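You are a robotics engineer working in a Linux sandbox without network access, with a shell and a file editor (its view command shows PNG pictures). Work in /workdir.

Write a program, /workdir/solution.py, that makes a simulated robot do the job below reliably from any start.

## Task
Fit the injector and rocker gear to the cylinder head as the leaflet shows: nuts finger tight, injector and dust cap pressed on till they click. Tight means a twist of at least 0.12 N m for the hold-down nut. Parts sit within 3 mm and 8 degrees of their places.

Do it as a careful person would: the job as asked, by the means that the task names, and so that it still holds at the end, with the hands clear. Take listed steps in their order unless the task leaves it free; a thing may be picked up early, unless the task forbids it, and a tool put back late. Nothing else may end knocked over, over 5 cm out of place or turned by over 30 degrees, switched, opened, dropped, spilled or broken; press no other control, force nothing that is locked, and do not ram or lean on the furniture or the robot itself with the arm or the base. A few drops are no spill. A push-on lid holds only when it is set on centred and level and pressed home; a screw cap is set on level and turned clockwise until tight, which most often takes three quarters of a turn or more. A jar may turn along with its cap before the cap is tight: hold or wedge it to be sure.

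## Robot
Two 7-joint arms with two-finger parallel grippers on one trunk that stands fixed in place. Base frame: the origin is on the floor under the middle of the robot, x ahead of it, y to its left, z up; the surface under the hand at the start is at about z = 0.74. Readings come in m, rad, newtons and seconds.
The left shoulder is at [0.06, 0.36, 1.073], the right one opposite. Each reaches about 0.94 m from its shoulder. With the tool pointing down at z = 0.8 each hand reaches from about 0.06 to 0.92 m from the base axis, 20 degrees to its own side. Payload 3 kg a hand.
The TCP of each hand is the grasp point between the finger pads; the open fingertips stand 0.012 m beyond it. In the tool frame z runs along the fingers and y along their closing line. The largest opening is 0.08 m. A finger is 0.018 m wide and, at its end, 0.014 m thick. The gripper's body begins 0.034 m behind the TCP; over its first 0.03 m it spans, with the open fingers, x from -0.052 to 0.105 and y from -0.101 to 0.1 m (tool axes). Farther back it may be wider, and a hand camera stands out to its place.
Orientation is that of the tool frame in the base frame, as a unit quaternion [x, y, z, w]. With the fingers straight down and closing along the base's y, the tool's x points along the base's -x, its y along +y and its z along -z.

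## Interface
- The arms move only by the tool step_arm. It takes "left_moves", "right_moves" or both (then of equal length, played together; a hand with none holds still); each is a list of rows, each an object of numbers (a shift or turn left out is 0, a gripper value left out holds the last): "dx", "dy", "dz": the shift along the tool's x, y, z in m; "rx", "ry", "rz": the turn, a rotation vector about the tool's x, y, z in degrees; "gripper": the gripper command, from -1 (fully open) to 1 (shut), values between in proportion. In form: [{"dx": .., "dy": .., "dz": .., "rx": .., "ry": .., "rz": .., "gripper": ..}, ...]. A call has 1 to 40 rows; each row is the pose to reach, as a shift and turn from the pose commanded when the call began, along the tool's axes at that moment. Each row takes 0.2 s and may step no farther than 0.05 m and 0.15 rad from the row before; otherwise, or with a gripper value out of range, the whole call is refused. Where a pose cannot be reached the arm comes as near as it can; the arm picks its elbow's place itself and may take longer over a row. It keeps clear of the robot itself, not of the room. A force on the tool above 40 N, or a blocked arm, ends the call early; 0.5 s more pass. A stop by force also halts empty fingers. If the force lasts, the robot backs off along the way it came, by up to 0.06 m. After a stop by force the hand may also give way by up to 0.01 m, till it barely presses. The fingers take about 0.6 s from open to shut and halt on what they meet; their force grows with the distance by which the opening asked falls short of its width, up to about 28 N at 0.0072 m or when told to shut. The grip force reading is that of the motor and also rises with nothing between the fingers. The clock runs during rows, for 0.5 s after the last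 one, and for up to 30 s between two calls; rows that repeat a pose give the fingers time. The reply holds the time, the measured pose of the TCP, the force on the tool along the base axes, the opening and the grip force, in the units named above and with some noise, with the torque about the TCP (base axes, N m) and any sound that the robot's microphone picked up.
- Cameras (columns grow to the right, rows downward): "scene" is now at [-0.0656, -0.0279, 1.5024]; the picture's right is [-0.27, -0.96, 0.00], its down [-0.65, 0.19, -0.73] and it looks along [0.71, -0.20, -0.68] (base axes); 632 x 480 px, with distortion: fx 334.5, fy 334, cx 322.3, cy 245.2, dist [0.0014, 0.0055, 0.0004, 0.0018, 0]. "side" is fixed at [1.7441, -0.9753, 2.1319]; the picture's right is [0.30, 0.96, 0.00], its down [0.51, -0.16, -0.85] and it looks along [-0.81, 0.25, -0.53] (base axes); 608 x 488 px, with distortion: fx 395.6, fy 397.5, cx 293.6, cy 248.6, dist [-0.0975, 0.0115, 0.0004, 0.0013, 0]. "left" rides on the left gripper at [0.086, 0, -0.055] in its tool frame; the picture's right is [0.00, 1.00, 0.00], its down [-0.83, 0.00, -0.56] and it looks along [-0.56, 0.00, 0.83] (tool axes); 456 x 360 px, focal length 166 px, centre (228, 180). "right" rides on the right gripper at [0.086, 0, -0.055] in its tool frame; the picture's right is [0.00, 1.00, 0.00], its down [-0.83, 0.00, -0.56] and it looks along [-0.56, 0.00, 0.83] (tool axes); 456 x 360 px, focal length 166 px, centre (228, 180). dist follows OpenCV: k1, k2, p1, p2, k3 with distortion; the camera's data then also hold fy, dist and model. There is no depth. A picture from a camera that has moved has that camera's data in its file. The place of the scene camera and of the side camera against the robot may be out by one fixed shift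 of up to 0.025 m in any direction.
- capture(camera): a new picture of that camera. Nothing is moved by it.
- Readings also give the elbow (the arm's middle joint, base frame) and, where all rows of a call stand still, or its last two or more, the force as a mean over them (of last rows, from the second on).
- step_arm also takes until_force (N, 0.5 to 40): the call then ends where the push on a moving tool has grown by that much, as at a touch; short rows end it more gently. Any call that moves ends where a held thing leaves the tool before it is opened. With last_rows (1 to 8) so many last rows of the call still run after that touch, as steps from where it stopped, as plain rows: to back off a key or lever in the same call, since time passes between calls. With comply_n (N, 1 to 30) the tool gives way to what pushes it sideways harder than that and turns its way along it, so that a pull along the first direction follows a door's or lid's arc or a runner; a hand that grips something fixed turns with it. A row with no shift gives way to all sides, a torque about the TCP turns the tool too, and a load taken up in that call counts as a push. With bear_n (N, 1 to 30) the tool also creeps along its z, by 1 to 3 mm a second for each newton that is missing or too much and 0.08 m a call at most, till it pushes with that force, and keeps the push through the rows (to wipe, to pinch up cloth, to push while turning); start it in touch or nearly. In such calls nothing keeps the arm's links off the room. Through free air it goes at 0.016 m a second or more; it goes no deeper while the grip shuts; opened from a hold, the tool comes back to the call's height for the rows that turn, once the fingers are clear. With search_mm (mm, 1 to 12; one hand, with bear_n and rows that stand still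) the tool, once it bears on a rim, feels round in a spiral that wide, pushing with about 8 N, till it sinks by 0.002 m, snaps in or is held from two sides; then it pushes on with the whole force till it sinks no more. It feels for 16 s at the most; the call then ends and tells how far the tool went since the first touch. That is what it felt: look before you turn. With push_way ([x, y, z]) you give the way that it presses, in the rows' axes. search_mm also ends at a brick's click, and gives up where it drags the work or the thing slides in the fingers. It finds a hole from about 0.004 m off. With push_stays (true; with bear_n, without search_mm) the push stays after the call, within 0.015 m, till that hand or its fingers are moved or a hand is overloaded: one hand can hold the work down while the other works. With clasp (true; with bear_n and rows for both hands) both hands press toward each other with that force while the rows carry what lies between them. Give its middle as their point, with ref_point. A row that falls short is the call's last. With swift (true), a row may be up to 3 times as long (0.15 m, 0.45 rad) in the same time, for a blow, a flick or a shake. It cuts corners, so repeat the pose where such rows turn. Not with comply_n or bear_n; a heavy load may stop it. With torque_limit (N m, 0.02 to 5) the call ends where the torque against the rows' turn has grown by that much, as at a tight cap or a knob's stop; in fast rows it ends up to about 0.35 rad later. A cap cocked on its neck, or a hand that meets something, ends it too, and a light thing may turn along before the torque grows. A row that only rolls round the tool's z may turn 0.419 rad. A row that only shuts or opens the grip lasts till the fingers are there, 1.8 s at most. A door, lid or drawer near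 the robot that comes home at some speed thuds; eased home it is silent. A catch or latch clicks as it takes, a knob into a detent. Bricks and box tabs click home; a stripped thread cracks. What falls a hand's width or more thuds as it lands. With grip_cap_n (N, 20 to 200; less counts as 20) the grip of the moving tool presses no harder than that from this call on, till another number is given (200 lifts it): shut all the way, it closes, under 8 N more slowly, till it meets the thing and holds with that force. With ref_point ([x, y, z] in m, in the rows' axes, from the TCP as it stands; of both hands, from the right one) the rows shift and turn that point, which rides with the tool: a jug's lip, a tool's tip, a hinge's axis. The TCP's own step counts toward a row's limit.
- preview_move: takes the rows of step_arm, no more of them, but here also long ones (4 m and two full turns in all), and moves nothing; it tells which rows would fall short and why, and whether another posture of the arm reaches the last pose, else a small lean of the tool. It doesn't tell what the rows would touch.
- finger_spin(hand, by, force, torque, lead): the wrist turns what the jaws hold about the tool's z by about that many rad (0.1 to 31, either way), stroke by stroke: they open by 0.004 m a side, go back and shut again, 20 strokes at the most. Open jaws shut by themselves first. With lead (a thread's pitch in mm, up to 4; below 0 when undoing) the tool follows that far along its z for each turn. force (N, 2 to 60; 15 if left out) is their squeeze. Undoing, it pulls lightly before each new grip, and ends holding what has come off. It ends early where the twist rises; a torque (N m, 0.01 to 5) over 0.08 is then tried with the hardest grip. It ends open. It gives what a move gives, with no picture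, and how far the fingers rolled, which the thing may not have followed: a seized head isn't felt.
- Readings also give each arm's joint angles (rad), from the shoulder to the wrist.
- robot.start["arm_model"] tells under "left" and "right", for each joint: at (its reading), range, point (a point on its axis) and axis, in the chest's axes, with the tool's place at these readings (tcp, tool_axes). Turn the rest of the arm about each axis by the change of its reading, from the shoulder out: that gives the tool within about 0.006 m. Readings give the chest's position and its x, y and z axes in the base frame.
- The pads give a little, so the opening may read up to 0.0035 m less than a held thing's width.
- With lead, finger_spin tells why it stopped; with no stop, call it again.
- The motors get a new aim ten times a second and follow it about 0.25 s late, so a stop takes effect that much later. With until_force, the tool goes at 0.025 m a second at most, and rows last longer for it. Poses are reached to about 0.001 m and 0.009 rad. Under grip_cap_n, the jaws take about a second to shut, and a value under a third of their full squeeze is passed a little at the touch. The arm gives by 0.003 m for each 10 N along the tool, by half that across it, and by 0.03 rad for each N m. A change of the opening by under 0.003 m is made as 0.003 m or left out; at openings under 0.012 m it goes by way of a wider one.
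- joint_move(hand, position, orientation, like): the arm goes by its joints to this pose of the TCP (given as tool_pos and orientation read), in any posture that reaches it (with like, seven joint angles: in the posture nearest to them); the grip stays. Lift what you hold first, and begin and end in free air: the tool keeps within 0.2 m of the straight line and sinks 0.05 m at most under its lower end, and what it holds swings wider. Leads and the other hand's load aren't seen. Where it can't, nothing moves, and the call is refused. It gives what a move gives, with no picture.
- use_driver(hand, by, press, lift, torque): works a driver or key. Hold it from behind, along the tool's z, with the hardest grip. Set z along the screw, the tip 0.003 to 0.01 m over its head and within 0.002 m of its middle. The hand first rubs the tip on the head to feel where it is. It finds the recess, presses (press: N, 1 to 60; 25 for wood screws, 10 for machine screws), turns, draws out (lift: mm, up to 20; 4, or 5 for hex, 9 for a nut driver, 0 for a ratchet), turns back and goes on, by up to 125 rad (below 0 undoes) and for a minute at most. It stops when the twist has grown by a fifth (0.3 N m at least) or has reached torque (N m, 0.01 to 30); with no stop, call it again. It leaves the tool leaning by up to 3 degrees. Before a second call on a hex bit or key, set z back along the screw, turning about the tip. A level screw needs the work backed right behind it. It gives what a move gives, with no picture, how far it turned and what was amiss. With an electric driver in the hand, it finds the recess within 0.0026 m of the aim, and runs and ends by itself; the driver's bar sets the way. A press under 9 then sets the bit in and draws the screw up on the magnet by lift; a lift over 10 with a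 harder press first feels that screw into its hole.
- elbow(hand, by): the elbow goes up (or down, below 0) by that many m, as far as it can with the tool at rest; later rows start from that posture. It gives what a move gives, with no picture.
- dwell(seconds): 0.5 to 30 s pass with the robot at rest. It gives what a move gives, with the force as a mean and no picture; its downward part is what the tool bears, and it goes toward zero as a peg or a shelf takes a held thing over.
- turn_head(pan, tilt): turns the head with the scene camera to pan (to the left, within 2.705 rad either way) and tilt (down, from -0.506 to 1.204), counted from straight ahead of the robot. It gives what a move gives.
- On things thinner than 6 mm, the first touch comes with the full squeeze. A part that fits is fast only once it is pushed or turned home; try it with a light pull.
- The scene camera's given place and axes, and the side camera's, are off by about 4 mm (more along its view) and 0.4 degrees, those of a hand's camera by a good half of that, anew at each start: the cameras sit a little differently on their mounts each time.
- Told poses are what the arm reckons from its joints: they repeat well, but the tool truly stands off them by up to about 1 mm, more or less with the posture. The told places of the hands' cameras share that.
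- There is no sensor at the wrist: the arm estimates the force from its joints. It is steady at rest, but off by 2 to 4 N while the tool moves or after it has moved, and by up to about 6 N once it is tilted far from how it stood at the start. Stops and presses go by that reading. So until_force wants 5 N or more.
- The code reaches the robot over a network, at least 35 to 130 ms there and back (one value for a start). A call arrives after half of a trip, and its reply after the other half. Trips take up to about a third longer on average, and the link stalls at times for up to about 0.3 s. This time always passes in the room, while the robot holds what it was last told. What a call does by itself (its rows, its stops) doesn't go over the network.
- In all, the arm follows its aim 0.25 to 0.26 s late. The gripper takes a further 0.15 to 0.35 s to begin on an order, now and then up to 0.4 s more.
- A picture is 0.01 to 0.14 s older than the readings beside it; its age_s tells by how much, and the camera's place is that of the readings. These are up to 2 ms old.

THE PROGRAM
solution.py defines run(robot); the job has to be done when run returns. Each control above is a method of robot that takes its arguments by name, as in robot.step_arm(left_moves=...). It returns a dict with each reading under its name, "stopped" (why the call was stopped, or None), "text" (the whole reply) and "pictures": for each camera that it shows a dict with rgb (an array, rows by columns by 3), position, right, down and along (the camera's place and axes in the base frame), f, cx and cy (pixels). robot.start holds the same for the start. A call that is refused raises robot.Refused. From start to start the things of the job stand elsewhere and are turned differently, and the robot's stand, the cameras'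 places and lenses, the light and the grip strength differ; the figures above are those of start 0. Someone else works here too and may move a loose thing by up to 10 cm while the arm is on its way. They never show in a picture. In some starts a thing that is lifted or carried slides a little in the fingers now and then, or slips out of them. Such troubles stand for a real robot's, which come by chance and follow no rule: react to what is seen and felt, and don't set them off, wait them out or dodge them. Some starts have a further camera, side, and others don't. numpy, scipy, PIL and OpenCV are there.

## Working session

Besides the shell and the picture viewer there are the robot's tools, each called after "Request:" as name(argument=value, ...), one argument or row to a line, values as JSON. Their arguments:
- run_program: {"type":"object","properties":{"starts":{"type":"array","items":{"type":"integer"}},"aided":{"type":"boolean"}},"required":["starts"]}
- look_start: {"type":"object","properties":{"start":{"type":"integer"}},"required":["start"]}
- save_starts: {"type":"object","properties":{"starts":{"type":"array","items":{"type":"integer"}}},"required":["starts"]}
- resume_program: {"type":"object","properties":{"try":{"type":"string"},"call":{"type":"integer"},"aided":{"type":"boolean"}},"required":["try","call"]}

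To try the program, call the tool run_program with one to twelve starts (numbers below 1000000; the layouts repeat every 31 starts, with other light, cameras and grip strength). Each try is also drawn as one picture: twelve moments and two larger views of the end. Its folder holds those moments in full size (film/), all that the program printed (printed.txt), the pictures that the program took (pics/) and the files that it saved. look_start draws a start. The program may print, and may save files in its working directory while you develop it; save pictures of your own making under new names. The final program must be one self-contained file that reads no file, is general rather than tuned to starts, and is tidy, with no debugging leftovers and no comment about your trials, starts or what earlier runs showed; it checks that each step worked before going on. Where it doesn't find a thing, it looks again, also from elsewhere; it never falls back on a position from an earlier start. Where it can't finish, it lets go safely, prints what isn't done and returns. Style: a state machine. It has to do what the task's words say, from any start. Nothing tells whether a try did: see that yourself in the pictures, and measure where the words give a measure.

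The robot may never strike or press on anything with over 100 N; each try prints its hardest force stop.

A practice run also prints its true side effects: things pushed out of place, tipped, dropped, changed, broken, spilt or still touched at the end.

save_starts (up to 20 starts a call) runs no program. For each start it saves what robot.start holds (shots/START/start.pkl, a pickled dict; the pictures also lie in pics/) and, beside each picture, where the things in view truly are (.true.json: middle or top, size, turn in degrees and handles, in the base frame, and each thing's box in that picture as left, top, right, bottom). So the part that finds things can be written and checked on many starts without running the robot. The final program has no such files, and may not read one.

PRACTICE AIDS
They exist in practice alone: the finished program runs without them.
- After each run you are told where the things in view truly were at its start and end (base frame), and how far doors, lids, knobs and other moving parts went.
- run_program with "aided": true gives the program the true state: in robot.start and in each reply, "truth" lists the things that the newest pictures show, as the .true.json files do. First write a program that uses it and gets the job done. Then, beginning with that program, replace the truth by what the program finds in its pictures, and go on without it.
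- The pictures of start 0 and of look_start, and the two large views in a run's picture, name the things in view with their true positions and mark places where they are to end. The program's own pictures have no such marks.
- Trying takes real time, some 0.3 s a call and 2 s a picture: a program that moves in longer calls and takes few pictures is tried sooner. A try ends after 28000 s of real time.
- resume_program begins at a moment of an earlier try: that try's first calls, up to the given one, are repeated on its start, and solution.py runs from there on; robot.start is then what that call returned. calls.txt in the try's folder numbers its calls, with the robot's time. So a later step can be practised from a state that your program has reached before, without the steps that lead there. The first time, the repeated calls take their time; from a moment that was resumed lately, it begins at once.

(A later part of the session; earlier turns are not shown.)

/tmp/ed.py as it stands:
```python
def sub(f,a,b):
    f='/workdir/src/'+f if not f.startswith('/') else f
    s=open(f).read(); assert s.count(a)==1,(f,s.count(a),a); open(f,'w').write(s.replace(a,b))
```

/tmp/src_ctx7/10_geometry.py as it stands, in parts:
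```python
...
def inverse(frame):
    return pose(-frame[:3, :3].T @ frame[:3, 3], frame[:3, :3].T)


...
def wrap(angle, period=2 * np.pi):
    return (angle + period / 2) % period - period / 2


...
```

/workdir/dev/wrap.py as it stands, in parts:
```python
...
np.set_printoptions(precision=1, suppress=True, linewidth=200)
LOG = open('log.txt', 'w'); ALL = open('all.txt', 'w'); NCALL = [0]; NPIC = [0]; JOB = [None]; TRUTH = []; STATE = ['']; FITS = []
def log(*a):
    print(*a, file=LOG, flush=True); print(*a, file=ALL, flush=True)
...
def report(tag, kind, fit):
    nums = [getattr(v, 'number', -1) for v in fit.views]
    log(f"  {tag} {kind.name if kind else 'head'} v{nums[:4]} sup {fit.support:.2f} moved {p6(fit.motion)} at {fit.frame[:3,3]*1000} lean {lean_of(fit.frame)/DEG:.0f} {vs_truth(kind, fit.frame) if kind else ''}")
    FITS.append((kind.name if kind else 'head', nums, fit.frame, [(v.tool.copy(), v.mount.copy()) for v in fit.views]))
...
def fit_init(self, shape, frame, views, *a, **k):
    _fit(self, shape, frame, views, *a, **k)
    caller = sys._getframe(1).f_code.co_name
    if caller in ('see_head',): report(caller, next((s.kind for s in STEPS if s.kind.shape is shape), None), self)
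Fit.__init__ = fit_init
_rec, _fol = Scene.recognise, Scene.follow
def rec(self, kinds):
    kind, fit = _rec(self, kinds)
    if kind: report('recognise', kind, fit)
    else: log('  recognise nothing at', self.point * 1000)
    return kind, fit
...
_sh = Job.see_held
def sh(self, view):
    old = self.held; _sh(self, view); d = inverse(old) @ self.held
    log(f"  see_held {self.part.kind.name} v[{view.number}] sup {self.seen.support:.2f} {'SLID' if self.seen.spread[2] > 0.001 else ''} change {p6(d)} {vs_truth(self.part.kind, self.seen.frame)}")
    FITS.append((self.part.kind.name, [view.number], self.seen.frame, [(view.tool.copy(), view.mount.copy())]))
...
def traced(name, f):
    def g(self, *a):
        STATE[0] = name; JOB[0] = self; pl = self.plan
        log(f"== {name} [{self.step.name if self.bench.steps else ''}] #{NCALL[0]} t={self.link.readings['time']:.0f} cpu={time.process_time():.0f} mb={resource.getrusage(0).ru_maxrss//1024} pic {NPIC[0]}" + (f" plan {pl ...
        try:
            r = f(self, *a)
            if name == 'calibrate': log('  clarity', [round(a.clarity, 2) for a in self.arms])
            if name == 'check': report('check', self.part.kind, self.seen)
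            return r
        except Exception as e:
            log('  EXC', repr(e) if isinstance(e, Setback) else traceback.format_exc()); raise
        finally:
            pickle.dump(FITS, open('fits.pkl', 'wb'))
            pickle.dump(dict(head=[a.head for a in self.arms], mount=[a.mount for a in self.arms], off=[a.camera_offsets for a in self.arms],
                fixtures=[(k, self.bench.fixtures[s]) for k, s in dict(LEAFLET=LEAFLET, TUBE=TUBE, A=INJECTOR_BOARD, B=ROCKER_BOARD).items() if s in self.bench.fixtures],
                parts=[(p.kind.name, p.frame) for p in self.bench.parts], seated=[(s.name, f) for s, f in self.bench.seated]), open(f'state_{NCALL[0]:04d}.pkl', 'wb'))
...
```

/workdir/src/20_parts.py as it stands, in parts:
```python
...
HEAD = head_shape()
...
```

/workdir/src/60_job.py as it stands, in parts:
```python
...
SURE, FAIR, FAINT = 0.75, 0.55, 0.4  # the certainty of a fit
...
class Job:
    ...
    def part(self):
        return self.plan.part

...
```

```bash
cd /workdir && cat src/60_job.py
```

```text
# ---------------------------------------------------------------- the job

SURVEY_SPOTS = {"left": ((0.47, 0.36), (0.76, 0.36), (0.76, 0.12), (0.47, 0.12)),
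                "right": ((0.47, -0.62), (0.76, -0.62), (0.76, -0.38), (0.47, -0.38), (0.47, -0.13), (0.76, -0.13))}
SURE, FAIR, FAINT = 0.75, 0.55, 0.4  # the certainty of a fit
MOST_SETBACKS, MOST_PICKS = 12, 16  # for each step


class Job:
    """A state machine: each state is a method that returns the next one, or raises a Setback.

    While a part is in a hand, held is its pose in the tool's frame; local is the head's pose as last seen.
    Shunned are the tool poses of the picks tried for this step, barren the points where a pick found nothing."""

    def __init__(self, robot):
        self.link = Link(robot)
        self.arms = [Arm(self.link, name) for name in ("left", "right")]
        self.bench = Bench()
        self.views, self.shunned, self.barren, self.stranded = [], [], [], []
        self.surveys = self.setbacks = 0
        self.plan = self.held = self.local = None
        self.rolled, self.tight = 0.0, False

    def run(self):
        state = self.survey
        while state:
            try:
                state = state()
            except (Setback, ValueError, cv2.error) as setback:
                print(f"Setback: {setback}.")
                state = self.after_setback(state, getattr(setback, "resume", None))
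        if self.bench.steps:
            print("Not done:", ", ".join(step.name for step in self.bench.steps))

    def after_setback(self, state, resume):
        self.setbacks += 1
        if self.setbacks > MOST_SETBACKS + 3:
            return None
        if state in (self.give_up, self.finish) or self.setbacks > MOST_SETBACKS:
            return self.give_up
        return resume or (state if state in (self.tighten, self.release, self.check) else self.recover)

    @property
    def step(self):
        return self.bench.steps[0]

    @property
    def arm(self):
        return self.plan.arm

    @property
    def part(self):
        return self.plan.part

    # Getting about

    def travel(self, arm, goal, opening=None):
        """Takes one arm to the goal, once the other is out of its way."""
        for other in self.arms:
            if other.is_wrist_over():
                other.unwind()
            if other is not arm and not other.is_at(other.rest, 0.03):
                self.fly(other, other.rest)
        if arm.is_wound_up() and gap(arm.aim, goal) > 0.1:
            self.fly(arm, arm.rest)
            arm.unwind()
        self.fly(arm, goal, opening)

    def fly(self, arm, goal, opening=None):
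        if self.held is not None and arm is self.arm:
            relief, load = self.bench.airspace(self.part), carry(self.held, self.part.kind.skin)
        else:
            relief, load = self.bench.airspace(), NO_LOAD
        arm.move(*route(arm, goal, relief, max(opening or 0, arm.opening), load), opening=opening)

    def look_from(self, arm, tool, opening=WIDEST):
        """A view from that pose, or from one near it that is free and in easy reach."""
        relief, outward, options = self.bench.airspace(), unit((tool[:3, 3] - arm.shoulder) * (1, 1, 0)), []
        for distance in np.arange(-0.4, 0.2, 0.01):
            free = shift(*distance * outward) @ tool
            free = raised(free, max(relief.shortfall(arm, free, opening, NO_LOAD), 0))
            options.append((max(arm.strain(free), 5) + 30 * abs(distance), free))
        cost, free = min(options, key=by_cost)
        if cost == np.inf:
            raise Setback(f"the {arm.name} arm has no place to look from")
        self.travel(arm, free, opening)
        return arm.look()

    # Finding things

    def survey(self):
        """Looks over the whole table, each time from other sides."""
        heading = (0, 40, -40)[self.surveys % 3] * DEG
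        self.surveys += 1
        self.views = [self.look_from(arm, shift(x, y, TABLE + 0.31) @ spin(z=heading) @ DOWN)
                      for arm in self.arms for x, y in SURVEY_SPOTS[arm.name]]
        calibrated = all(arm.head is not None for arm in self.arms)
        if not calibrated:
            self.bench.find_head(self.views)
        if not calibrated or self.step.kind is INJECTOR:
            self.bench.find_fixtures(self.views)
        return self.find_parts if calibrated else self.calibrate

    def calibrate(self):
        """Learns from views of the head how each camera sits on its hand."""
        centre = carry(self.bench.head, (0.01, 0, 0))
        for arm in self.arms[::-1]:
            bearing = np.arctan2(*(centre - arm.shoulder)[1::-1])
            for turn, lean, height in ((85, 0, 0.27), (0, 0, 0.26), (0, -25, 0.3), (-85, 0, 0.27), (-140, 0, 0.33)):
                tool = pose(centre + height * UP) @ spin(z=bearing + arm.side * turn * DEG) @ spin(y=lean * DEG) @ DOWN
                self.views.append(self.look_from(arm, tool @ shift(x=0.04 * bool(lean))))
            head, support = calibrated_head(self.bench.head, [view for view in self.views if view.mount is arm.mount])
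            if support < 0.25:
                raise Setback(f"the {arm.name} camera does not see the head clearly")
            arm.head, arm.clarity = head, support
        self.bench.head = self.arms[1].head
        self.bench.find_fixtures(self.views)
        return self.find_parts

    def find_parts(self):
        """Follows up the leads in the survey, until each part that is needed has been seen close up."""
        bench = self.bench
        if INJECTOR in bench.missing():
            standing = Part(INJECTOR, raised(bench.fixtures[TUBE], 12 * MM))
            if Scene(self.views, standing.middle, bench.bodies()).follow(standing).certainty > FAINT:
                bench.add(standing)
        for kinds in LOOKALIKES:
            if bench.missing() & set(kinds):
                self.follow_up(bench.leads(self.views, kinds), kinds)
        if not bench.missing():
            self.surveys = 0
        elif self.surveys < 3:
            return self.survey
        elif self.step.kind not in [part.kind for part in bench.parts]:
            self.setbacks += 3
            raise Setback(f"no {self.step.kind.name} was found")
        return self.choose

    def follow_up(self, points, kinds):
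        """Examines the points in turn. Doubtful finds count only if no better ones turn up, survey after survey."""
        bench, finds = self.bench, []
        for point in points:
            if not bench.is_taken(point):
                finds.append(self.examine(point, kinds))
                if finds[-1][0] > SURE:
                    bench.add(finds[-1][1])
            if not bench.missing() & set(kinds):
                return
        least = np.interp(self.surveys, (0, 1, 2, 3), (FAIR, 0.65, FAIR, 0.47))
        for certainty, part in sorted(finds, key=by_cost, reverse=True):
            if certainty > least and all(np.linalg.norm(part.middle - point) > 0.015 for point in self.barren):
                bench.add(part)

    def examine(self, point, kinds):
        """Looks closely at a point, once more if in doubt. Tells how certain it is of a part there, and the part."""
        bench, radius, best = self.bench, max(kind.size.max() for kind in kinds) / 2, (0, None)
        for _ in range(2):
            relief, bodies = bench.airspace(), nearby(bench.bodies(), point, 0.25)
            options = [(*vantages(arm, point, radius, relief, bodies), arm) for arm in self.arms]
            _, tools, arm = min(options, key=lambda option: option[0] + 2 * option[2].is_at(option[2].rest, 0.03))
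            views = [self.look_from(arm, tool) for tool in tools]
            kind, fit = Scene(views, point, bodies).recognise(kinds) if views else (None, None)
            if kind not in bench.missing():
                break
            part = Part(kind, fit.frame)
            best = max(best, (fit.certainty, part), key=by_cost)
            if not FAINT < fit.certainty < SURE or np.linalg.norm(part.middle - point) < 5 * MM:
                break
            point = part.middle
        return best

    def find_again(self):
        """Forgets where the planned part was, and looks for it on whatever lies below that place."""
        bench, kind, point = self.bench, self.part.kind, self.part.middle
        bench.parts = [part for part in bench.parts if part is not self.part]
        point[2] = min(point[2], Relief(bench.bodies()).heights(point[None], 3)[0] + kind.size[2] / 2)
        self.follow_up([point], lookalikes(kind))
        return self.survey if kind in bench.missing() else self.choose

    # Picking a part up

    def choose(self):
        """Chooses the part, the arm and the grip for the next step."""
        if not self.bench.steps:
            return self.finish
        if len(self.shunned) >= MOST_PICKS:
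            raise Setback(f"the {self.step.name} was tried too often", self.give_up)
        parts = [part for part in self.bench.parts if part.kind is self.step.kind]
        if not parts:
            return self.survey
        plan = self.plan_for_injector(*parts) if self.step.kind is INJECTOR else self.plan_for(parts)
        if not plan:
            self.bench.parts = [part for part in self.bench.parts if part not in parts]
            self.setbacks += 3
            raise Setback(f"no {self.step.kind.name} can be gripped where it lies")
        self.plan = plan
        return self.inspect

    def plan_for(self, parts, arms=None):
        plan = None
        for part in parts:
            planner = Planner(arms or self.arms, part, self.step, Relief(self.bench.bodies(part)), self.shunned)
            plan = planner.best(plan.cost if plan else Planner.DEAREST) or plan
        return plan

    def plan_for_injector(self, injector):
        """Notes the parts that no hand could reach, and prefers an arm that can push them out with the injector."""
        bench = self.bench
        rakes = (Rake(self.arms, bench, part) for part in bench.parts if part.middle[0] > bench.head[0, 3] + 0.1
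                 and part is not injector)
        rakes = [rake for rake in rakes if rake.is_needed()]
        self.stranded = [rake.part for rake in rakes]

        def cost_of(plan):
            return plan.cost + 50 * sum(not rake.find_path(plan.arm, inverse(plan.grip.tool)) for rake in rakes)
        return min(filter(None, (self.plan_for([injector], [arm]) for arm in self.arms)), key=cost_of, default=None)

    def inspect(self):
        """Checks from just above it that the part lies as it did."""
        arm, part, plan = self.arm, self.part, self.plan
        self.shunned.append(plan.pick)
        views = [self.look_from(arm, plan.hover @ shift(-0.05, 0, -0.05), plan.opening)]
        self.travel(arm, plan.hover, plan.opening)
        views.append(arm.look())
        fit = Scene(views, part.middle, self.bench.bodies(part)).follow(part)
        if fit.certainty < (FAIR if lean_of(part.frame) < 1 else FAINT) or gap(fit.frame, part.frame) > 6 * MM:
            raise Setback(f"the {part.kind.name} does not lie as it did", self.find_again)
        planned, part.frame = plan.pick, fit.frame
        if not is_near(planned, plan.pick, 1.5 * MM, 3 * DEG):
            if Relief(self.bench.bodies(part)).crowding(arm, raised(plan.pick, 1 * MM), plan.opening) == np.inf:
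                raise Setback(f"the fingers have too little room at the {part.kind.name}", self.choose)
        return self.pick

    def pick(self):
        arm, part, plan = self.arm, self.part, self.plan
        arm.settle(plan.hover)
        if not arm.feel(plan.pick, 12):
            raise Setback(f"the fingers met something on their way to the {part.kind.name}", self.find_again)
        self.held = inverse(arm.tool) @ plan.pick @ inverse(plan.grip.tool)
        arm.grip(0)
        if arm.opening < 2 * MM:
            self.barren.append(part.middle)
        self.check_grip()
        in_tube = part.kind is INJECTOR and lean_of(part.frame) < 0.5
        arm.move(pose(0.1 * part.frame[:3, 2] if in_tube else 0.03 * UP) @ arm.aim, step=0.015)
        self.see_held(arm.look())
        return self.carry_on()

    def carry_on(self):
        """The state that follows once the part is in the hand."""
        if not self.plan.to_seat:
            return self.set_down
        return self.push_out if self.stranded else self.align

    def is_holding(self):
        if self.held is None:
            return False
        excess = self.arm.opening - self.plan.grip.width
        leeway = 3 * MM if self.plan.to_seat else 6 * MM
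        return -1 * MM - leeway < excess < leeway and self.arm.reading("grasp_force") > 8

    def check_grip(self):
        if not self.is_holding():
            raise Setback(f"the {self.part.kind.name} is not in the fingers")

    def see_held(self, view):
        """Measures how the part sits in the fingers, and whether it has slid in them."""
        self.check_grip()
        kind, frame = self.part.kind, view.tool @ self.held
        if hidden(view.tool, carry(frame, kind.skin), 1 * MM, [(HEAD, self.arm.head)]).mean() > 0.25:
            return
        pivot = view.tool @ shift(z=FINGERTIP - self.plan.grip.depth)
        spread = (1 * MM, 1 * MM, 0.3 * MM, 0.005, 0.02 if kind.is_small else 0.05, 0.02)
        fits = [Fit(kind.shape, frame, [view], spread, (4, 3, 2, 1.5), pivot=pivot)]
        twists = (0.12, -0.12, 0.24, -0.24, 0.4, -0.4) * (abs(self.arm.opening - self.plan.grip.width) > 1.2 * MM
                                                          or not self.plan.grip.pinch.firm)
        starts = [(slide, turn, 0) for slide in (0, 3 * MM) for turn in (0, 0.1, -0.1)]
        for slide, turn, twist in starts + [(0, 0, twist) for twist in twists]:
            start = raised(pivot @ spin(0, turn, twist) @ inverse(pivot) @ frame, -slide)
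            fits.append(Fit(kind.shape, start, [view], (1.5 * MM, 0.5 * MM, 2 * MM, 0.02, 0.1, 0.06 if twist else 0.02),
                            (6, 4, 3, 2, 1.5), pivot=pivot))
        fit = max(fits, key=lambda fit: fit.support * (1.25 if fit is fits[0] else 1))
        self.held = inverse(view.tool) @ fit.frame
        self.seen = fit

    def set_down(self):
        """Puts the part on a roomy spot of the table, from where it can be gripped better."""
        self.put_at(self.plan.target)
        return self.find_again

    def put_at(self, frame):
        arm = self.arm
        self.travel(arm, raised(frame, 15 * MM) @ inverse(self.held))
        self.see_held(arm.look())
        arm.feel(raised(frame, 0.5 * MM) @ inverse(self.held))
        self.let_go(8 * MM)

    def let_go(self, spare):
        """Opens the fingers and draws them up and off the part."""
        arm, part = self.arm, self.part
        if self.held is not None:
            part.frame, self.held = arm.tool @ self.held, None
        arm.grip(max(self.plan.grip.width, arm.opening * (arm.reading("grasp_force") > 8)) + spare)
        top = carry(part.frame, part.kind.shape.corners)[:, 2].max()
        arm.move(withdrawn(arm.aim, top - arm.aim[2, 3] + 0.035), step=0.015)

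    def push_out(self):
        """Pushes a stranded part with the injector to where a hand can take it."""
        arm, part = self.arm, self.stranded[0]
        rake = Rake(self.arms, self.bench, part)
        for _ in range(12):
            stroke = rake.next_stroke(arm, self.held)
            if not stroke:
                break
            self.travel(arm, raised(stroke[0], Rake.LIFT))
            self.see_pushed(part, arm.look())
            stroke = rake.next_stroke(arm, self.held)
            if stroke:
                self.travel(arm, raised(stroke[0], Rake.LIFT))
                arm.settle(raised(stroke[0], Rake.LIFT))
                if arm.feel(stroke[0]):
                    arm.feel(stroke[1])
                    part.frame = pose((arm.tool - stroke[0])[:3, 3] * Rake.STROKE / gap(*stroke)) @ part.frame
                arm.move(stroke[0], raised(stroke[0], Rake.LIFT), step=0.015)
                self.see_pushed(part, arm.look())
        self.stranded.pop(0)
        return self.carry_on()

    def see_pushed(self, part, view):
        self.see_held(view)
        bodies = self.bench.bodies(part) + [(INJECTOR.shape, view.tool @ self.held)]
        kind, fit = Scene([view], part.middle, bodies).recognise((part.kind,), part.frame)
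        if kind and fit.certainty > FAIR and not self.bench.is_taken(Part(kind, fit.frame).middle, part):
            part.frame = fit.frame

    # Fitting a part

    def tool_at(self, height):
        """The tool's pose that holds the part at that height above its seat."""
        return raised(self.local @ self.plan.target, height) @ inverse(self.held)

    def height(self):
        return (self.arm.tool @ self.held)[2, 3] - (self.local @ self.plan.target)[2, 3]

    def see_head(self, view, part_frame):
        """Measures where the head stands, as the arm sees it from here."""
        head, step = self.arm.head, self.step
        others = self.bench.bodies(self.part, self.local)[1:] + [(step.kind.shape, part_frame)]
        self.local = Fit(HEAD, head, [view], (1.5 * MM, 1.5 * MM, 0.7 * MM, 0.001, 0.001, 0.003), (3, 2, 1.5, 1.5),
                         others, pivot=pose(carry(head, step.seat[:3, 3] + step.entry * UP))).frame

    def align(self):
        """Brings the part just over its seat, and corrects by what the camera sees of both."""
        arm, step = self.arm, self.step
        self.local = arm.head
        self.travel(arm, self.tool_at(step.entry + 12 * MM))
        for _ in range(4):
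            view = arm.look()
            self.see_held(view)
            self.see_head(view, view.tool @ self.held)
            goal = self.tool_at(step.entry + 4 * MM)
            aligned = arm.is_at(goal, 1.2 * MM)
            arm.settle(goal)
            if aligned:
                break
        return self.insert

    def insert(self):
        """Lowers the part onto its counterpart, feeling for the hole where it catches."""
        arm, step = self.arm, self.step
        self.link.snaps = 0
        lowest = step.rest - 2 * MM * (bool(step.finish) or not step.rest)
        for reach in (0, 3, 5):
            if reach:
                arm.bear(10, 3, search_mm=reach)
            arm.feel(raised(arm.aim, min(lowest - self.height(), 0)))
            self.check_grip()
            if self.height() < step.rest + np.clip(step.entry / 8, 2.5 * MM, 6 * MM):
                return {"press": self.press, "tighten": self.run_down, None: self.release}[step.finish]
        raise Setback(f"the {step.name} does not go on")

    def press(self):
        for _ in range(2):
            self.arm.bear(30, 15)
            if self.link.snaps:
                return self.release
        raise Setback(f"the {self.step.name} did not click")

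    def run_down(self):
        """Leaves the nut to its stud."""
        self.part.frame = raised(self.local @ self.plan.target, min(self.height(), self.step.rest))
        self.held, self.rolled = None, 0.0
        return self.tighten

    def tighten(self):
        """Turns the nut a few turns at a time, with the tool over its axis, until the twist is there.

        Weak fingers ride over a tight nut's corners, so less twist is asked once it must have run down."""
        arm, part, lowest = self.arm, self.part, (self.local @ self.plan.target)[2, 3]
        for _ in range(7):
            over_nut = arm.eased(part.frame @ SPINNING.contact) @ inverse(SPINNING.contact) @ SPINNING.tool
            if self.rolled or not arm.is_at(over_nut, 3 * MM):
                if arm.opening < SPINNING.width + 6 * MM:
                    arm.grip(SPINNING.width + 10 * MM)
                arm.settle(over_nut)
            rolled, self.tight = arm.twirl(12, float(np.interp(self.rolled, (40, 60), (0.2, 0.14))))
            self.rolled += rolled
            part.frame[2, 3] = max(part.frame[2, 3] - rolled / (2 * np.pi) * THREAD_PITCH, lowest)
            if self.tight:
                break
        return self.release

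    def release(self):
        self.let_go(10 * MM if self.step.kind is NUT else 6 * MM)
        return self.check

    def check(self):
        """Looks whether the part sits in its place."""
        step, view = self.step, self.arm.look()
        self.see_head(view, self.local @ self.plan.target)
        seat = self.local @ self.plan.target
        others, spread = self.bench.bodies(self.part, self.local), (0.5 * MM, 0.5 * MM, 3 * MM, 0.02, 0.02, 0.3)
        fits = [Fit(step.kind.shape, raised(seat, height * MM) @ spin(z=turn), [view], spread, (4, 3, 2, 1.5), others,
                    pivot=seat) for height, turn in ((0, 0), (4, 0), (8, 0), (14, 0), (3, 0.25), (3, -0.25))]
        fit = max(fits, key=lambda fit: fit.support * (1.2 if fit is fits[0] else 1))
        self.seen = fit
        if fit.certainty < FAINT:
            raise Setback(f"the {step.name} is not on the head", self.find_again)
        turned = 0 if step.finish else abs(yaw_of(inverse(seat) @ fit.frame))
        if (gap(fit.frame, seat) > 3.5 * MM or max(lean_of(fit.frame), turned) > 6 * DEG) and step.finish != "press":
            self.part.frame = pose((*seat[:2, 3], fit.frame[2, 3]), seat[:3, :3]) if step.finish else fit.frame
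            raise Setback(f"the {step.name} does not sit right", self.tighten if step.finish else self.choose)
        if step.finish == "tighten" and not self.tight:
            raise Setback(f"the {step.name} is not tight", self.tighten)
        self.bench.parts.remove(self.part)
        self.bench.seated.append((self.bench.steps.pop(0), self.plan.target))
        self.shunned, self.stranded, self.setbacks = [], [], 0
        return self.choose

    # Ending, well or otherwise

    def recover(self):
        """Goes on from what is now in the hand."""
        if self.is_holding():
            return self.carry_on()
        if self.held is not None:
            self.let_go(8 * MM)
            return self.find_again
        return self.choose if all(arm.head is not None for arm in self.arms) else self.survey

    def give_up(self):
        """Puts back what is in the hand."""
        if self.is_holding():
            self.put_at(self.plan.origin)
        self.held = None
        return self.finish

    def finish(self):
        for arm in self.arms:
            self.travel(arm, arm.rest)


def run(robot):
    Job(robot).run()
```

```bash
cd /workdir && cat src/30_vision.py src/35_atlas.py src/37_locate.py
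```

```text
# ---------------------------------------------------------------- pictures and edge fitting

CAMERA_PITCH = 34.18 * DEG
CAMERA_MOUNT = pose((0.0857, 0, -0.0547), np.array([
    [0, -np.cos(CAMERA_PITCH), -np.sin(CAMERA_PITCH)],
    [1, 0, 0],
    [0, -np.sin(CAMERA_PITCH), np.cos(CAMERA_PITCH)]]))
LAST_FREE_ROW = 306


def finger_solids(opening):
    """The two fingers in the tool frame."""
    solids = []
    for side in (1, -1):
        inner = opening / MM / 2
        for outline in ([(0, -6.5), (15, -6.5), (13, 12), (0, 12)],
                        [(6, -6), (15, -42), (28, -42), (28, -26), (15, 0)]):
            outline = np.array(outline, float) + (inner, 0)
            solids.append(Solid((outline * (side, 1))[::side], -9.5, 9.5, ALONG_X))
    return solids


def hidden(tool, points, skin, bodies):
    """Which of the points lie behind one of the bodies, for the camera on a tool in that pose."""
    eye = (tool @ CAMERA_MOUNT)[:3, 3]
    return sum((shape.hides(carry(inverse(frame), eye), carry(inverse(frame), points), skin)
                for shape, frame in bodies), np.zeros(len(points))) > 0


class View:
    """One picture of a hand camera, with the tool's pose. Clarity is the support that it gives to a true fit."""

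    def __init__(self, picture, opening, mount, clarity):
        axes = Rotation.from_matrix(np.array([picture[k] for k in ("right", "down", "along")]).T)
        self.tool = pose(picture["position"], axes.as_matrix()) @ inverse(CAMERA_MOUNT)
        self.mount, self.clarity = mount, clarity
        self.rgb = np.asarray(picture["rgb"], np.uint8)
        self.smooth = cv2.GaussianBlur(self.rgb.astype(np.float32), (0, 0), 0.6)
        self.focal = picture["f"]
        self.centre = np.array([picture["cx"], picture["cy"]]) - 0.5
        self.fingers = finger_solids(opening)

    @property
    def camera(self):
        return self.tool @ self.mount

    def pixels(self, points):
        """Where points, given in the camera's frame, fall in the picture."""
        return points[..., :2] / np.maximum(points[..., 2:], 1e-3) * self.focal + self.centre

    def project(self, points):
        return self.pixels(carry(inverse(self.camera), points))

    def rays(self, pixels):
        flat = (np.atleast_2d(pixels) - self.centre) / self.focal
        return unit(np.c_[flat, np.ones(len(flat))] @ self.camera[:3, :3].T)

    def sample(self, pixels):
        return cv2.remap(self.smooth, pixels.astype(np.float32), None, cv2.INTER_LINEAR, None, cv2.BORDER_REPLICATE)

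    def free_pixels(self, bodies=()):
        """Marks the pixels that show neither the hand nor one of the bodies."""
        free = np.zeros(self.rgb.shape[:2], np.uint8)
        free[1:LAST_FREE_ROW, 1:-1] = 1
        corners = [carry(self.tool, finger.corners) for finger in self.fingers]
        corners += [carry(frame, solid.corners) for shape, frame in bodies for solid in shape.solids]
        for points in corners:
            local = carry(inverse(self.camera), points)
            if local[:, 2].max() > 0.02:
                outline = np.clip(self.pixels(local), -20000, 20000).round().astype(np.int32)
                cv2.fillConvexPoly(free, cv2.convexHull(outline), 0)
        return cv2.erode(free, np.ones((5, 5)))

    def shows(self, points, others=(), skin=1.0 * MM):
        """Which points are in the picture, behind neither the fingers nor the other bodies."""
        local = carry(inverse(self.camera), points)
        pixels = self.pixels(local)
        free = ((local[:, 2] > 0.02) & (pixels > 4).all(1)
                & (pixels < (self.rgb.shape[1] - 5, LAST_FREE_ROW)).all(1))
        in_tool = carry(inverse(self.tool), points)
        for finger in self.fingers:
            free[free] = ~finger.hides(self.mount[:3, 3], in_tool[free], skin)
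        for shape, frame in others:
            back = inverse(frame)
            free[free] = ~shape.hides(carry(back, self.camera[:3, 3]), carry(back, points[free]), skin / 2)
        return free


class Edges:
    """The model's visible edge points in one view, each matched to a step in the picture."""

    def __init__(self, view, shape, frame, reach, others=()):
        shown, outline = shape.seen_from(carry(inverse(frame), view.camera[:3, 3]))
        free = view.shows(carry(frame, shape.points[shown]), others)
        self.view, self.index, self.outline = view, shown[free], outline[free]
        self.points = shape.points[self.index]
        self.count = len(self.index)
        if not self.count:
            return
        to_camera = inverse(view.camera) @ frame
        self.at = view.pixels(carry(to_camera, self.points))
        run = view.pixels(carry(to_camera, self.points + 1e-4 * shape.tangents[self.index])) - self.at
        self.size = np.minimum(np.linalg.norm(run, axis=1) * shape.lengths[self.index] / 1e-4, 3.0)
        self.normal = unit(run)[:, ::-1] * (1, -1)
        self.search(unit(run), reach)

    def search(self, tangent, reach):
        offsets = np.arange(-reach - 1.5, reach + 1.6, 0.5)
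        line = self.at[:, None] + offsets[:, None] * self.normal[:, None]
        profile = sum(self.view.sample(line + k * tangent[:, None]) for k in (-0.8, 0, 0.8)) / 3
        level = (profile[:, 2:] + profile[:, :-2]).mean(2) / 2
        steps = np.linalg.norm(profile[:, 2:] - profile[:, :-2], axis=2) / np.sqrt((level + 30) / 130)
        middle, offsets = steps[:, 1:-1], offsets[2:-2]
        peaks = (middle >= steps[:, :-2]) & (middle > steps[:, 2:])
        merit = np.where(peaks, middle / (middle + 25), 0) * np.exp(-0.5 * (offsets / (0.7 * reach)) ** 2)
        best, rows = merit.argmax(1), np.arange(self.count)
        before, peak, after = (steps[rows, best + k] for k in range(3))
        self.offset = offsets[best] + 0.25 * (after - before) / np.maximum(2 * peak - before - after, 1e-6)
        self.strength = np.where(peaks[rows, best], peak ** 2 / (peak ** 2 + 12.0 ** 2), 0)
        self.offset = np.where(self.strength > 0, self.offset, 0)
        self.found = self.at + self.offset[:, None] * self.normal

    def misses(self, to_camera):
        return ((self.view.pixels(carry(to_camera, self.points)) - self.found) * self.normal).sum(1)

    def slopes(self, to_camera, pivot):
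        """How the misses grow as the body moves in a frame that is given in the camera's."""
        points = carry(to_camera, self.points)
        depthwise = -(self.normal * points[:, :2]).sum(1) / points[:, 2]
        push = np.c_[self.normal, depthwise] * (self.view.focal / points[:, 2:]) @ pivot[:3, :3]
        return np.c_[push, np.cross(carry(inverse(pivot), points), push)]

    def weights(self, misses, scale):
        return self.size * self.strength / (1 + (misses / scale) ** 2) ** 2


class Fit:
    """Moves a shape until its edges lie on those in the pictures.

    The spread tells how far it may shift and turn in the pivot's axes. With mount_spread, the
    mount of the camera that took the views is fitted as well."""

    def __init__(self, shape, frame, views, spread, reaches, others=(), pivot=None, mount_spread=None):
        self.shape, self.views, self.others = shape, views, tuple(others)
        self.pivot = pose(carry(frame, shape.middle)) if pivot is None else pivot
        self.start, self.motion = inverse(self.pivot) @ frame, np.eye(4)
        self.spread = np.r_[spread, () if mount_spread is None else mount_spread]
        for reach in reaches:
            self.matches = self.match(reach)
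            for _ in range(3):
                self.improve(max(0.7, reach / 2.5))

    @property
    def frame(self):
        return self.pivot @ self.motion @ self.start

    def match(self, reach):
        matches = [Edges(view, self.shape, self.frame, reach, self.others) for view in self.views]
        return [edges for edges in matches if edges.count]

    def improve(self, scale):
        with_mount = len(self.spread) > 6
        state = np.r_[self.motion[:3, 3], turn_of(self.motion)]
        if with_mount:
            mount = self.views[0].mount
            state = np.r_[state, mount[:3, 3] - CAMERA_MOUNT[:3, 3], turn_of(mount @ inverse(CAMERA_MOUNT))]
        firmness, pull = np.diag(self.spread ** -2.0), state / self.spread ** 2
        for edges in self.matches:
            back = inverse(edges.view.camera)
            to_camera = back @ self.frame
            misses = edges.misses(to_camera)
            slopes = edges.slopes(to_camera, back @ self.pivot @ pose(self.motion[:3, 3]))
            if with_mount:
                slopes = np.c_[slopes, -edges.slopes(to_camera, pose(turn=mount[:3, :3].T))]
            weights = 0.5 * edges.weights(misses, scale)
            firmness += slopes.T @ (slopes * weights[:, None])
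            pull += slopes.T @ (weights * misses)
        step = -np.linalg.solve(firmness, pull)
        self.motion = nudged(self.motion, step[:6])
        if with_mount:
            mount[:] = nudged(mount, step[6:])

    def tallies(self):
        """For each view, the length of the edges that should show and of those that do."""
        tallies = []
        for edges in self.match(1.5):
            size = edges.size * np.where(edges.outline, 1.0, 0.7)
            tallies.append((size.sum(), (size * edges.strength * np.exp(-(edges.offset / 0.9) ** 2)).sum()))
        return np.array(tallies).reshape(-1, 2)

    @property
    def support(self):
        expected, found = self.tallies.sum(0)
        return found / (expected + 10)

    @property
    def certainty(self):
        return self.support / self.views[0].clarity

    @property
    def merit(self):
        """The length of the edges that show, less a share of all those that should."""
        return self.tallies.sum(0) @ (-0.4 * self.views[0].clarity, 1)


# ---------------------------------------------------------------- finding things on the table

class Atlas:
    """Pictures laid onto level planes over the table, in which the outlines of things are sought.

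    The things' middles lie within half of the centre, and they reach no farther than radius."""

    def __init__(self, views, bodies, centre, half, radius, cell=2.5 * MM):
        self.views, self.cell, self.layer, self.margin = views, cell, 1.6 * cell, int(radius / cell) + 1
        axes = [np.arange(c - h - radius, c + h + radius, cell, dtype=np.float32) for c, h in zip(centre, half)]
        self.places = np.stack(np.meshgrid(*axes, indexing="ij"), -1)
        self.middles = self.places[self.margin:-self.margin, self.margin:-self.margin]
        self.free = [view.free_pixels(bodies) for view in views]
        self.layers = {}

    def laid(self, height):
        """Each picture's colours on a level plane, and how much each cell of it is worth."""
        points = np.dstack([self.places, np.full(self.places.shape[:2], height, np.float32)])
        for view, free in zip(self.views, self.free):
            local = cv2.transform(points, inverse(view.camera)[:3])
            pixels = view.pixels(local).astype(np.float32)
            drop = view.camera[2, 3] - height
            sharpness = (drop / np.maximum(local[..., 2], 0.02) / np.linalg.norm(local, axis=2)) ** 2
            worth = cv2.remap(free, pixels, None, cv2.INTER_NEAREST) * (local[..., 2] > 0.03) * sharpness
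            if worth.any():
                yield cv2.remap(view.rgb, pixels, None, cv2.INTER_LINEAR).astype(np.float32), worth.astype(np.float32)

    def edges(self, layer):
        """The direction of the edges on a layer, as cosine and sine of twice their angle."""
        if layer not in self.layers:
            total, weight = np.zeros((2, *self.places.shape[:2]), np.float32), 0.5
            for colours, worth in self.laid(TABLE + layer * self.layer):
                tones = np.sqrt(colours + 10)
                along_x, along_y = (cv2.Sobel(tones, -1, *order) for order in ((0, 1), (1, 0)))
                xx, yy, xy = (cv2.transform(product, np.ones((1, 3)))
                              for product in (along_x ** 2, along_y ** 2, along_x * along_y))
                total += np.array([xx - yy, 2 * xy]) * (worth / (xx + yy + 25))
                weight = weight + worth
            self.layers[layer] = total / weight
        return self.layers[layer]

    def yellowness(self, height):
        """How much less blue than green a level plane shows, compared with most of it."""
        total, weight = np.zeros(self.places.shape[:2], np.float32), 0.3
        for colours, worth in self.laid(height):
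            tint = np.log((colours[..., 1] + 12) / (colours[..., 2] + 12))
            total += (tint - np.percentile(tint[worth > 0.1 * worth.max()], 60)) * worth
            weight = weight + worth
        return total / weight

    def summed(self, field, points, weights):
        """The weighted sum of the field over the points, as they are moved to each cell."""
        rows, columns = self.middles.shape[:2]
        total = np.zeros((rows, columns), np.float32)
        for (row, column), weight in zip(np.round(points[:, :2] / self.cell).astype(int) + self.margin, weights):
            cv2.scaleAdd(field[row:row + rows, column:column + columns], weight, total, total)
        return total

    def votes(self, shape, frame):
        """How well the shape's upper edges match the pictures if it is moved to each cell."""
        up = frame[2, :3]
        upper = shape.sharp & (np.maximum(shape.first @ up, shape.second @ up) > 0.45)
        points = carry(frame, shape.points[upper])
        across = shape.tangents[upper] @ frame[:2, :3].T
        angles, lengths = np.arctan2(across[:, 0], -across[:, 1]), shape.lengths[upper]
        layers = np.round((points[:, 2] - TABLE) / self.layer).astype(int)
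        return sum(self.summed(field, points[layers == layer], (lengths * wave(2 * angles))[layers == layer])
                   for layer in np.unique(layers)
                   for field, wave in zip(self.edges(layer), (np.cos, np.sin))) / lengths.sum()

    def best(self, frames, merit_of, count):
        """The merits and poses of the best places to which one of the frames can be moved."""
        merit = np.full(self.middles.shape[:2], -1, np.float32)
        which = np.zeros(merit.shape, int)
        for index, frame in enumerate(frames):
            votes = merit_of(frame)
            which[votes > merit] = index
            merit = np.maximum(merit, votes)
        size = 2 * int(12 * MM / self.cell) + 1
        tops = np.argwhere((merit >= cv2.dilate(merit, np.ones((size, size)))) & (merit > 0))
        tops = sorted(map(tuple, tops), key=lambda cell: -merit[cell])[:count]
        return [(merit[cell], shift(*self.middles[cell]) @ frames[which[cell]]) for cell in tops]

    def outlines(self, shape, headings, count=1, roll=0.0, floors=(TABLE,)):
        """The likeliest poses of a shape that lies, rolled by so much, on one of the floors."""
        rolled = spin(x=roll) @ shift(*-shape.middle)
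        lift = -carry(rolled, shape.corners)[:, 2].min()
        frames = [shift(z=floor + lift) @ spin(z=heading) @ rolled for floor in floors for heading in headings]
        return [frame for _, frame in self.best(frames, functools.partial(self.votes, shape), count)]

    def yellow_spots(self, count):
        """The middles of small yellow things."""
        def merit_of(frame):
            blurred = cv2.GaussianBlur(np.maximum(self.yellowness(frame[2, 3]), 0), (0, 0), 5 * MM / self.cell)
            return blurred[self.margin:-self.margin, self.margin:-self.margin]
        frames = [shift(z=TABLE + height * MM) for height in (7, 11, 15)]
        return [frame[:3, 3] for merit, frame in self.best(frames, merit_of, count) if merit > 0.08]

    def paper_edges(self, width, headings, count):
        """The poses of straight edges behind which the wood gives way to paper of that width."""
        paleness = -self.yellowness(TABLE)
        along = np.arange(-width / 2 - 0.04, width / 2 + 0.04, self.cell)
        strips = np.array([(x, y, 0) for x in np.array([-9, -5, 5, 9]) * MM for y in along])
        weights = np.sign(strips[:, 0]) * np.where(np.abs(strips[:, 1]) < width / 2, 1, -1) / len(along)
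        frames = [shift(z=TABLE) @ spin(z=heading) for heading in headings]
        edges = self.best(frames, lambda frame: self.summed(paleness, carry(frame, strips), weights), count)
        return [frame for _, frame in edges]


LOOSE = (4 * MM, 4 * MM, 3 * MM, 0.15, 0.15, 0.2)
LEANING = (4 * MM, 4 * MM, 1 * MM, 0.02, 0.02, 0.2)
LEVEL = (4 * MM, 4 * MM, 0.4 * MM, 0.002, 0.002, 0.2)
JOGS = [np.r_[x, y, 0, 0, 0, 0.04 * (-1) ** k] for k, (x, y) in enumerate(circle(3.5 * MM, corners=6))]
FLOORS = (TABLE, TABLE + BOARD)
LOOKALIKES = ((INJECTOR,), (PEDESTAL,), (CLAMP,), (LONG_ROCKER, SHORT_ROCKER), (BRIDGE,), (NUT, CAP))


def lookalikes(kind):
    return next(kinds for kinds in LOOKALIKES if kind in kinds)


def nearby(bodies, point, radius):
    return [(shape, frame) for shape, frame in bodies if shape.distance(carry(inverse(frame), [point]))[0] < radius]


def screens(bodies):
    """The bodies as they hide or mimic loose parts, which may lie on the boards."""
    return [(MARKS.get(shape, shape), frame) for shape, frame in bodies]


def yellow_outline(view, point):
    """The convex outline of the yellow patch that lies nearest to the point in a picture."""
    pixel = view.project(point)
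    radius = int(28 * MM * view.focal / np.linalg.norm(view.camera[:3, 3] - point))
    corner = np.round(pixel).astype(int) - radius
    if not view.shows(point[None])[0]:
        return None
    patch = cv2.getRectSubPix(view.smooth, (2 * radius + 1,) * 2, (corner + radius).astype(float))
    tint = np.log((patch[..., 1] + 12) / (patch[..., 2] + 12))
    ground = np.percentile(np.r_[tint[0], tint[-1], tint[:, 0], tint[:, -1]], 75)
    contrast = np.percentile(tint, 97) - ground
    yellow = (tint > ground + max(0.35 * contrast, 0.12)).astype(np.uint8)
    outlines = [cv2.convexHull(contour)[:, 0] + corner
                for contour in cv2.findContours(yellow, cv2.RETR_EXTERNAL, cv2.CHAIN_APPROX_NONE)[0]]
    outlines = [outline.astype(np.float32) for outline in outlines]
    return min((outline for outline in outlines if cv2.contourArea(outline) > (0.35 * radius) ** 2),
               key=lambda outline: np.linalg.norm(centroid(outline) - pixel), default=None)


def centroid(outline):
    moments = cv2.moments(outline)
    return np.array([moments["m10"], moments["m01"]]) / moments["m00"]


def crossing(lines, height, firmly):
    """The point nearest to the lines of sight, held to about that height."""
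    firmness = np.diag([1e-6, 1e-6, firmly]) + sum(np.eye(3) - np.outer(ray, ray) for _, ray in lines)
    return np.linalg.solve(firmness, firmly * height * UP + sum(eye - ray * (ray @ eye) for eye, ray in lines))


def settled(kind, frame, relief, margin=0):
    """The pose in which a part comes to rest if it is let down from the given one."""
    centre = carry(frame, kind.centre)
    points = carry(frame, kind.skin) - centre
    clearances = points[:, 2] - relief.heights(points + centre, margin)
    rest = linprog((1, 0, 0), -np.c_[np.ones(len(points)), points[:, :2]], clearances,
                   bounds=((None, None), (-0.25, 0.25), (-0.25, 0.25))).x
    return pose((*centre[:2], rest[0]), (rest[2], -rest[1], 0)) @ shift(*-centre) @ frame


class Scene:
    """Close views of a place, with what is known to stand about it."""

    def __init__(self, views, point, bodies):
        self.views, self.point, self.bodies, self.screens = views, point, nearby(bodies, point, 0.15), screens(bodies)
        self.ground = Relief([body for body in self.bodies if body[0] in (HEAD, LEAFLET, *BOARDS)], guarded=False)

    def fit(self, kind, frame, spread, reaches):
        return Fit(kind.shape, frame, self.views, spread, reaches, self.bodies)

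    def credit(self, kind, fit):
        """The merit of a fit; less if it floats over the ground or sinks into it, none if it is buried."""
        skin = carry(fit.frame, kind.skin)
        floating, sinking = self.ground.headroom(skin, 3), -self.ground.headroom(skin, -3)
        fault = max(floating, sinking, 1 * MM) - 1 * MM
        return min(fit.merit, fit.merit * (sinking < 15 * MM) / (1 + (fault / (3 * MM)) ** 2))

    def at_rest(self, kind, free):
        """The credit and the fit of the part as it would settle, unless the free fit is clearly better."""
        options = [(0.8 * self.credit(kind, free), free)]
        for aside, margin in ((0, 0), (0, -3), (-2 * MM, 0), (2 * MM, 0))[:2 if kind.is_small else 4]:
            frame = settled(kind, free.frame @ shift(y=aside), self.ground, margin)
            rest = self.fit(kind, frame, LEVEL if lean_of(frame) < 0.01 else LEANING, (2.5, 2, 1.5))
            options.append((self.credit(kind, rest), rest))
        return max(options, key=lambda option: option[0])

    def follow(self, part):
        """The fit of a part that is thought to lie as it did."""
        kind, reaches = part.kind, (part.kind.reaches[0] + 2, *part.kind.reaches, 1.5)
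        if kind is INJECTOR and lean_of(part.frame) < 0.5:
            return self.fit(kind, part.frame, (3 * MM, 3 * MM, 1.5 * MM, 0.02, 0.02, 1e-4), reaches)
        spread = LEVEL if lean_of(part.frame) < 0.01 else LEANING
        return self.at_rest(kind, self.fit(kind, part.frame, spread, reaches))[1]

    def recognise(self, kinds, upright_near=None):
        """Which of the kinds lies here, and the fit that tells how. It may be known to stand near some pose."""
        guesses = [guess for kind in kinds for guess in self.small_guesses(kind)] if kinds[0].is_small \
            else list(self.large_guesses(kinds))
        if upright_near is not None:
            guesses = [guess for guess in guesses if lean_of(guess[1]) < 0.1] + [(kinds[0], upright_near, LEVEL, 1.0)]
        rough = [(odds, kind, self.fit(kind, frame, spread, kind.reaches)) for kind, frame, spread, odds in guesses]
        rough.sort(key=lambda option: -option[0] * self.credit(*option[1:]))
        standing = [option for option in rough[5:] if lean_of(option[2].frame) < 0.3]
        best = (0, None, None)
        for odds, kind, fit in rough[:5] + standing[:2]:
            credit, fit = self.at_rest(kind, self.jogged(kind, fit))
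            if credit * odds > best[0]:
                best = (credit * odds, kind, fit)
        return best[1:]

    def jogged(self, kind, fit):
        """The best of a fit and of others that start a little off it, since it may hang on the wrong edges."""
        fits = [self.fit(kind, nudged(fit.frame, jog), fit.spread, (3, 2)) for jog in JOGS]
        return max(fit, *fits, key=functools.partial(self.credit, kind))

    def small_guesses(self, kind):
        """The ways in which a nut or a cap may stand, lie or lean on an edge."""
        outlines = [(view, yellow_outline(view, self.point)) for view in self.views]
        lines = [(view.camera[:3, 3], view.rays(centroid(outline))[0])
                 for view, outline in outlines if outline is not None]
        if not lines:
            return
        middle, headings = crossing(lines, self.point[2], 0.02), range(0, 360, 30)
        leans = [(0, 0, 1.0), (180, 0, 0.75)] + [(103 if kind is NUT else 90, heading, 0.9) for heading in headings]
        if np.ptp(self.ground.heights(middle + np.c_[circle(10 * MM), np.zeros(32)])) > 3 * MM:
            leans += [(33, heading, 1.0) for heading in headings]
        for (lean, heading, odds), turn in itertools.product(leans, (0, 20, 40) if kind is NUT else (0,)):
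            attitude = spin(z=heading * DEG) @ spin(x=lean * DEG) @ spin(z=turn * DEG) @ shift(*-kind.shape.middle)
            height = middle[2] - self.ground.headroom(middle + carry(attitude, kind.skin) * (0.7, 0.7, 1), 0)
            spread = (*LEANING[:3], *LOOSE[3:]) if lean % 180 else LEVEL
            yield kind, pose(crossing(lines, height, 100)) @ attitude, spread, odds

    def large_guesses(self, kinds):
        """The ways in which one of the larger parts may lie, by the outlines that show."""
        atlas = Atlas(self.views, self.screens, self.point[:2], (0.05, 0.05), 0.085, 1.5 * MM)
        for roll in kinds[0].rolls:
            headings = np.arange(0, 2 * np.pi if roll else kinds[0].period, 6 * DEG)
            frames = [frame for kind in kinds
                      for frame in atlas.outlines(kind.shape, headings, 2 if roll else 3, roll, FLOORS)]
            for kind, frame in itertools.product(kinds, frames):
                for start in (frame, settled(kind, frame, self.ground)):
                    yield kind, start, LOOSE, 0.5 if roll else 1.0


def calibrated_head(head, views):
    """Fits the mount of the camera that took the views, together with the head's pose."""
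    mount, results = views[0].mount, []
    for offset in np.vstack([np.zeros(3), 4 * MM * np.eye(3), -4 * MM * np.eye(3)]):
        mount[:] = shift(*offset) @ CAMERA_MOUNT
        fit = Fit(HEAD, head, views, (5 * MM, 5 * MM, 0.5 * MM, 0.001, 0.001, 0.03),
                  (10, 8, 6, 4, 3, 2, 1.5, 1.5), mount_spread=(3 * MM,) * 3 + (0.005,) * 3)
        results.append((fit.support, fit.frame, mount.copy()))
    support, head, mount[:] = max(results, key=lambda result: result[0])
    return head, support
```

```bash
cd /workdir && python3 - <<'E'
s=open('dev/wrap.py').read()
s=s.replace("""def rec(self, kinds):
    kind, fit = _rec(self, kinds)""","""def rec(self, kinds, *a):
    kind, fit = _rec(self, kinds, *a)""")
s=s.replace("""    old = self.held; _sh(self, view); d = inverse(old) @ self.held
""","""    old = self.held; n = len(LASTFITS); LASTFITS.clear(); _sh(self, view); d = inverse(old) @ self.held
    if not LASTFITS: log('  see_held skipped'); return
    self.seen = min(LASTFITS, key=lambda f: np.abs(inverse(view.tool) @ f.frame - self.held).sum())
""")
s=s.replace("""    if caller in ('see_head',):""","""    if caller == 'see_held' or sys._getframe(2).f_code.co_name == 'check': LASTFITS.append(self)
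    if caller in ('see_head',):""")
s=s.replace("FITS = []","FITS = []; LASTFITS = []",1)
s=s.replace("""            r = f(self, *a)
""","""            if name == 'check': LASTFITS.clear()
            r = f(self, *a)
""")
s=s.replace("""            if name == 'check': report('check', self.part.kind, self.seen)
""","""            if name == 'check':
                fs = [x for x in LASTFITS if x.shape is not HEAD]
                report('check', self.part.kind, max(fs, key=lambda x: x.support * (1.2 if x is fs[0] else 1)))
""")
open('dev/wrap.py','w').write(s)
exec(open('/tmp/ed.py').read())
sub('60_job.py',"""        self.held = inverse(view.tool) @ fit.frame
        self.seen = fit
""","""        self.held = inverse(view.tool) @ fit.frame
""")
sub('60_job.py',"""        self.seen = fit
        if fit.certainty < FAINT:""","""        if fit.certainty < FAINT:""")
E
grep -n "seen\b" src/60_job.py | head; python3 --version; grep -l "injector is not in the fingers" runs/*/log.txt; cat dev/t_fall.py
```

```text
14:    While a part is in a hand, held is its pose in the tool's frame; local is the head's pose as last seen.
123:        """Follows up the leads in the survey, until each part that is needed has been seen close up."""
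Python 3.13.15
# usage: t_fall.py N seed : plans for parts dropped at random near where they lay or near the head
exec(open('/workdir/dev/data.py').read())
L=pickle.load(open('/workdir/dev/layouts.pkl','rb')); K={s.kind.name:s.kind for s in STEPS}; SH=dict(LEAFLET=LEAFLET,TUBE=TUBE,A=INJECTOR_BOARD,B=ROCKER_BOARD)
class R: pass
rng=np.random.default_rng(int(sys.argv[2]))
for it in range(int(sys.argv[1])):
    s=int(rng.integers(31)); r=R(); r.start=pickle.load(open(f'/workdir/shots/{s}/start.pkl','rb')); link=Link(r); arms=[Arm(link,n) for n in('left','right')]
    head,fx,P=L[s]; b=Bench(); b.head=head; b.fixtures={SH[n]:f for n,f in fx}; b.parts=[Part(K[n],f) for n,f in P]
    for a in arms:a.head=head
    k=int(rng.choice([0,2,3,4,6,7,8,10])); step=STEPS[k]
    for st in STEPS[:k]:
        c=[p for p in b.parts if p.kind is st.kind]; b.parts.remove(c[0]); b.seated.append((st,st.seat))
    c=[p for p in b.parts if p.kind is step.kind]
    if not c: continue
    part=c[0]; kind=part.kind; rel=Relief(b.bodies(part)); ground=Relief([x for x in b.bodies(part) if x[0] in (HEAD,*BOARDS)],guarded=False)
    for _ in range(200):
        roll=rng.choice([90,-90,180]) if kind is not INJECTOR else 90
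        if kind is NUT and roll!=180: roll=103
        xy=part.middle[:2]+rng.random()*(head[:2,3]-part.middle[:2])+rng.normal(0,0.02,2)
        f=shift(*xy,0.8)@spin(z=rng.random()*6.28)@spin(x=roll*DEG)@shift(*-kind.shape.middle)
        if rel.heights(carry(f,kind.skin),2).max()<TABLE+0.01: break
    else: continue
    f=settled(kind,f,ground); t=time.time(); part.frame=f
    pl=Planner(arms,part,step,rel).best(Planner.DEAREST); d=HEAD.solids[0].distance(np.array([[*(part.middle-head[:3,3])[:2],0.1]]))[0]
    print(s,kind.name,roll,f'rel {(part.middle-head[:3,3])[:2]*1000} d={d*1000:.0f}',(f"{pl.arm.name} cost {pl.cost:.0f} pitch {pl.grip.pitch/DEG:.0f} roll {pl.grip.pinch.roll/DEG:.0f} tolean {lean_of(pl.target)/DEG:.0f}" if pl else 'NONE'),f'{time.time()-t:.0f}s',flush=True)
```

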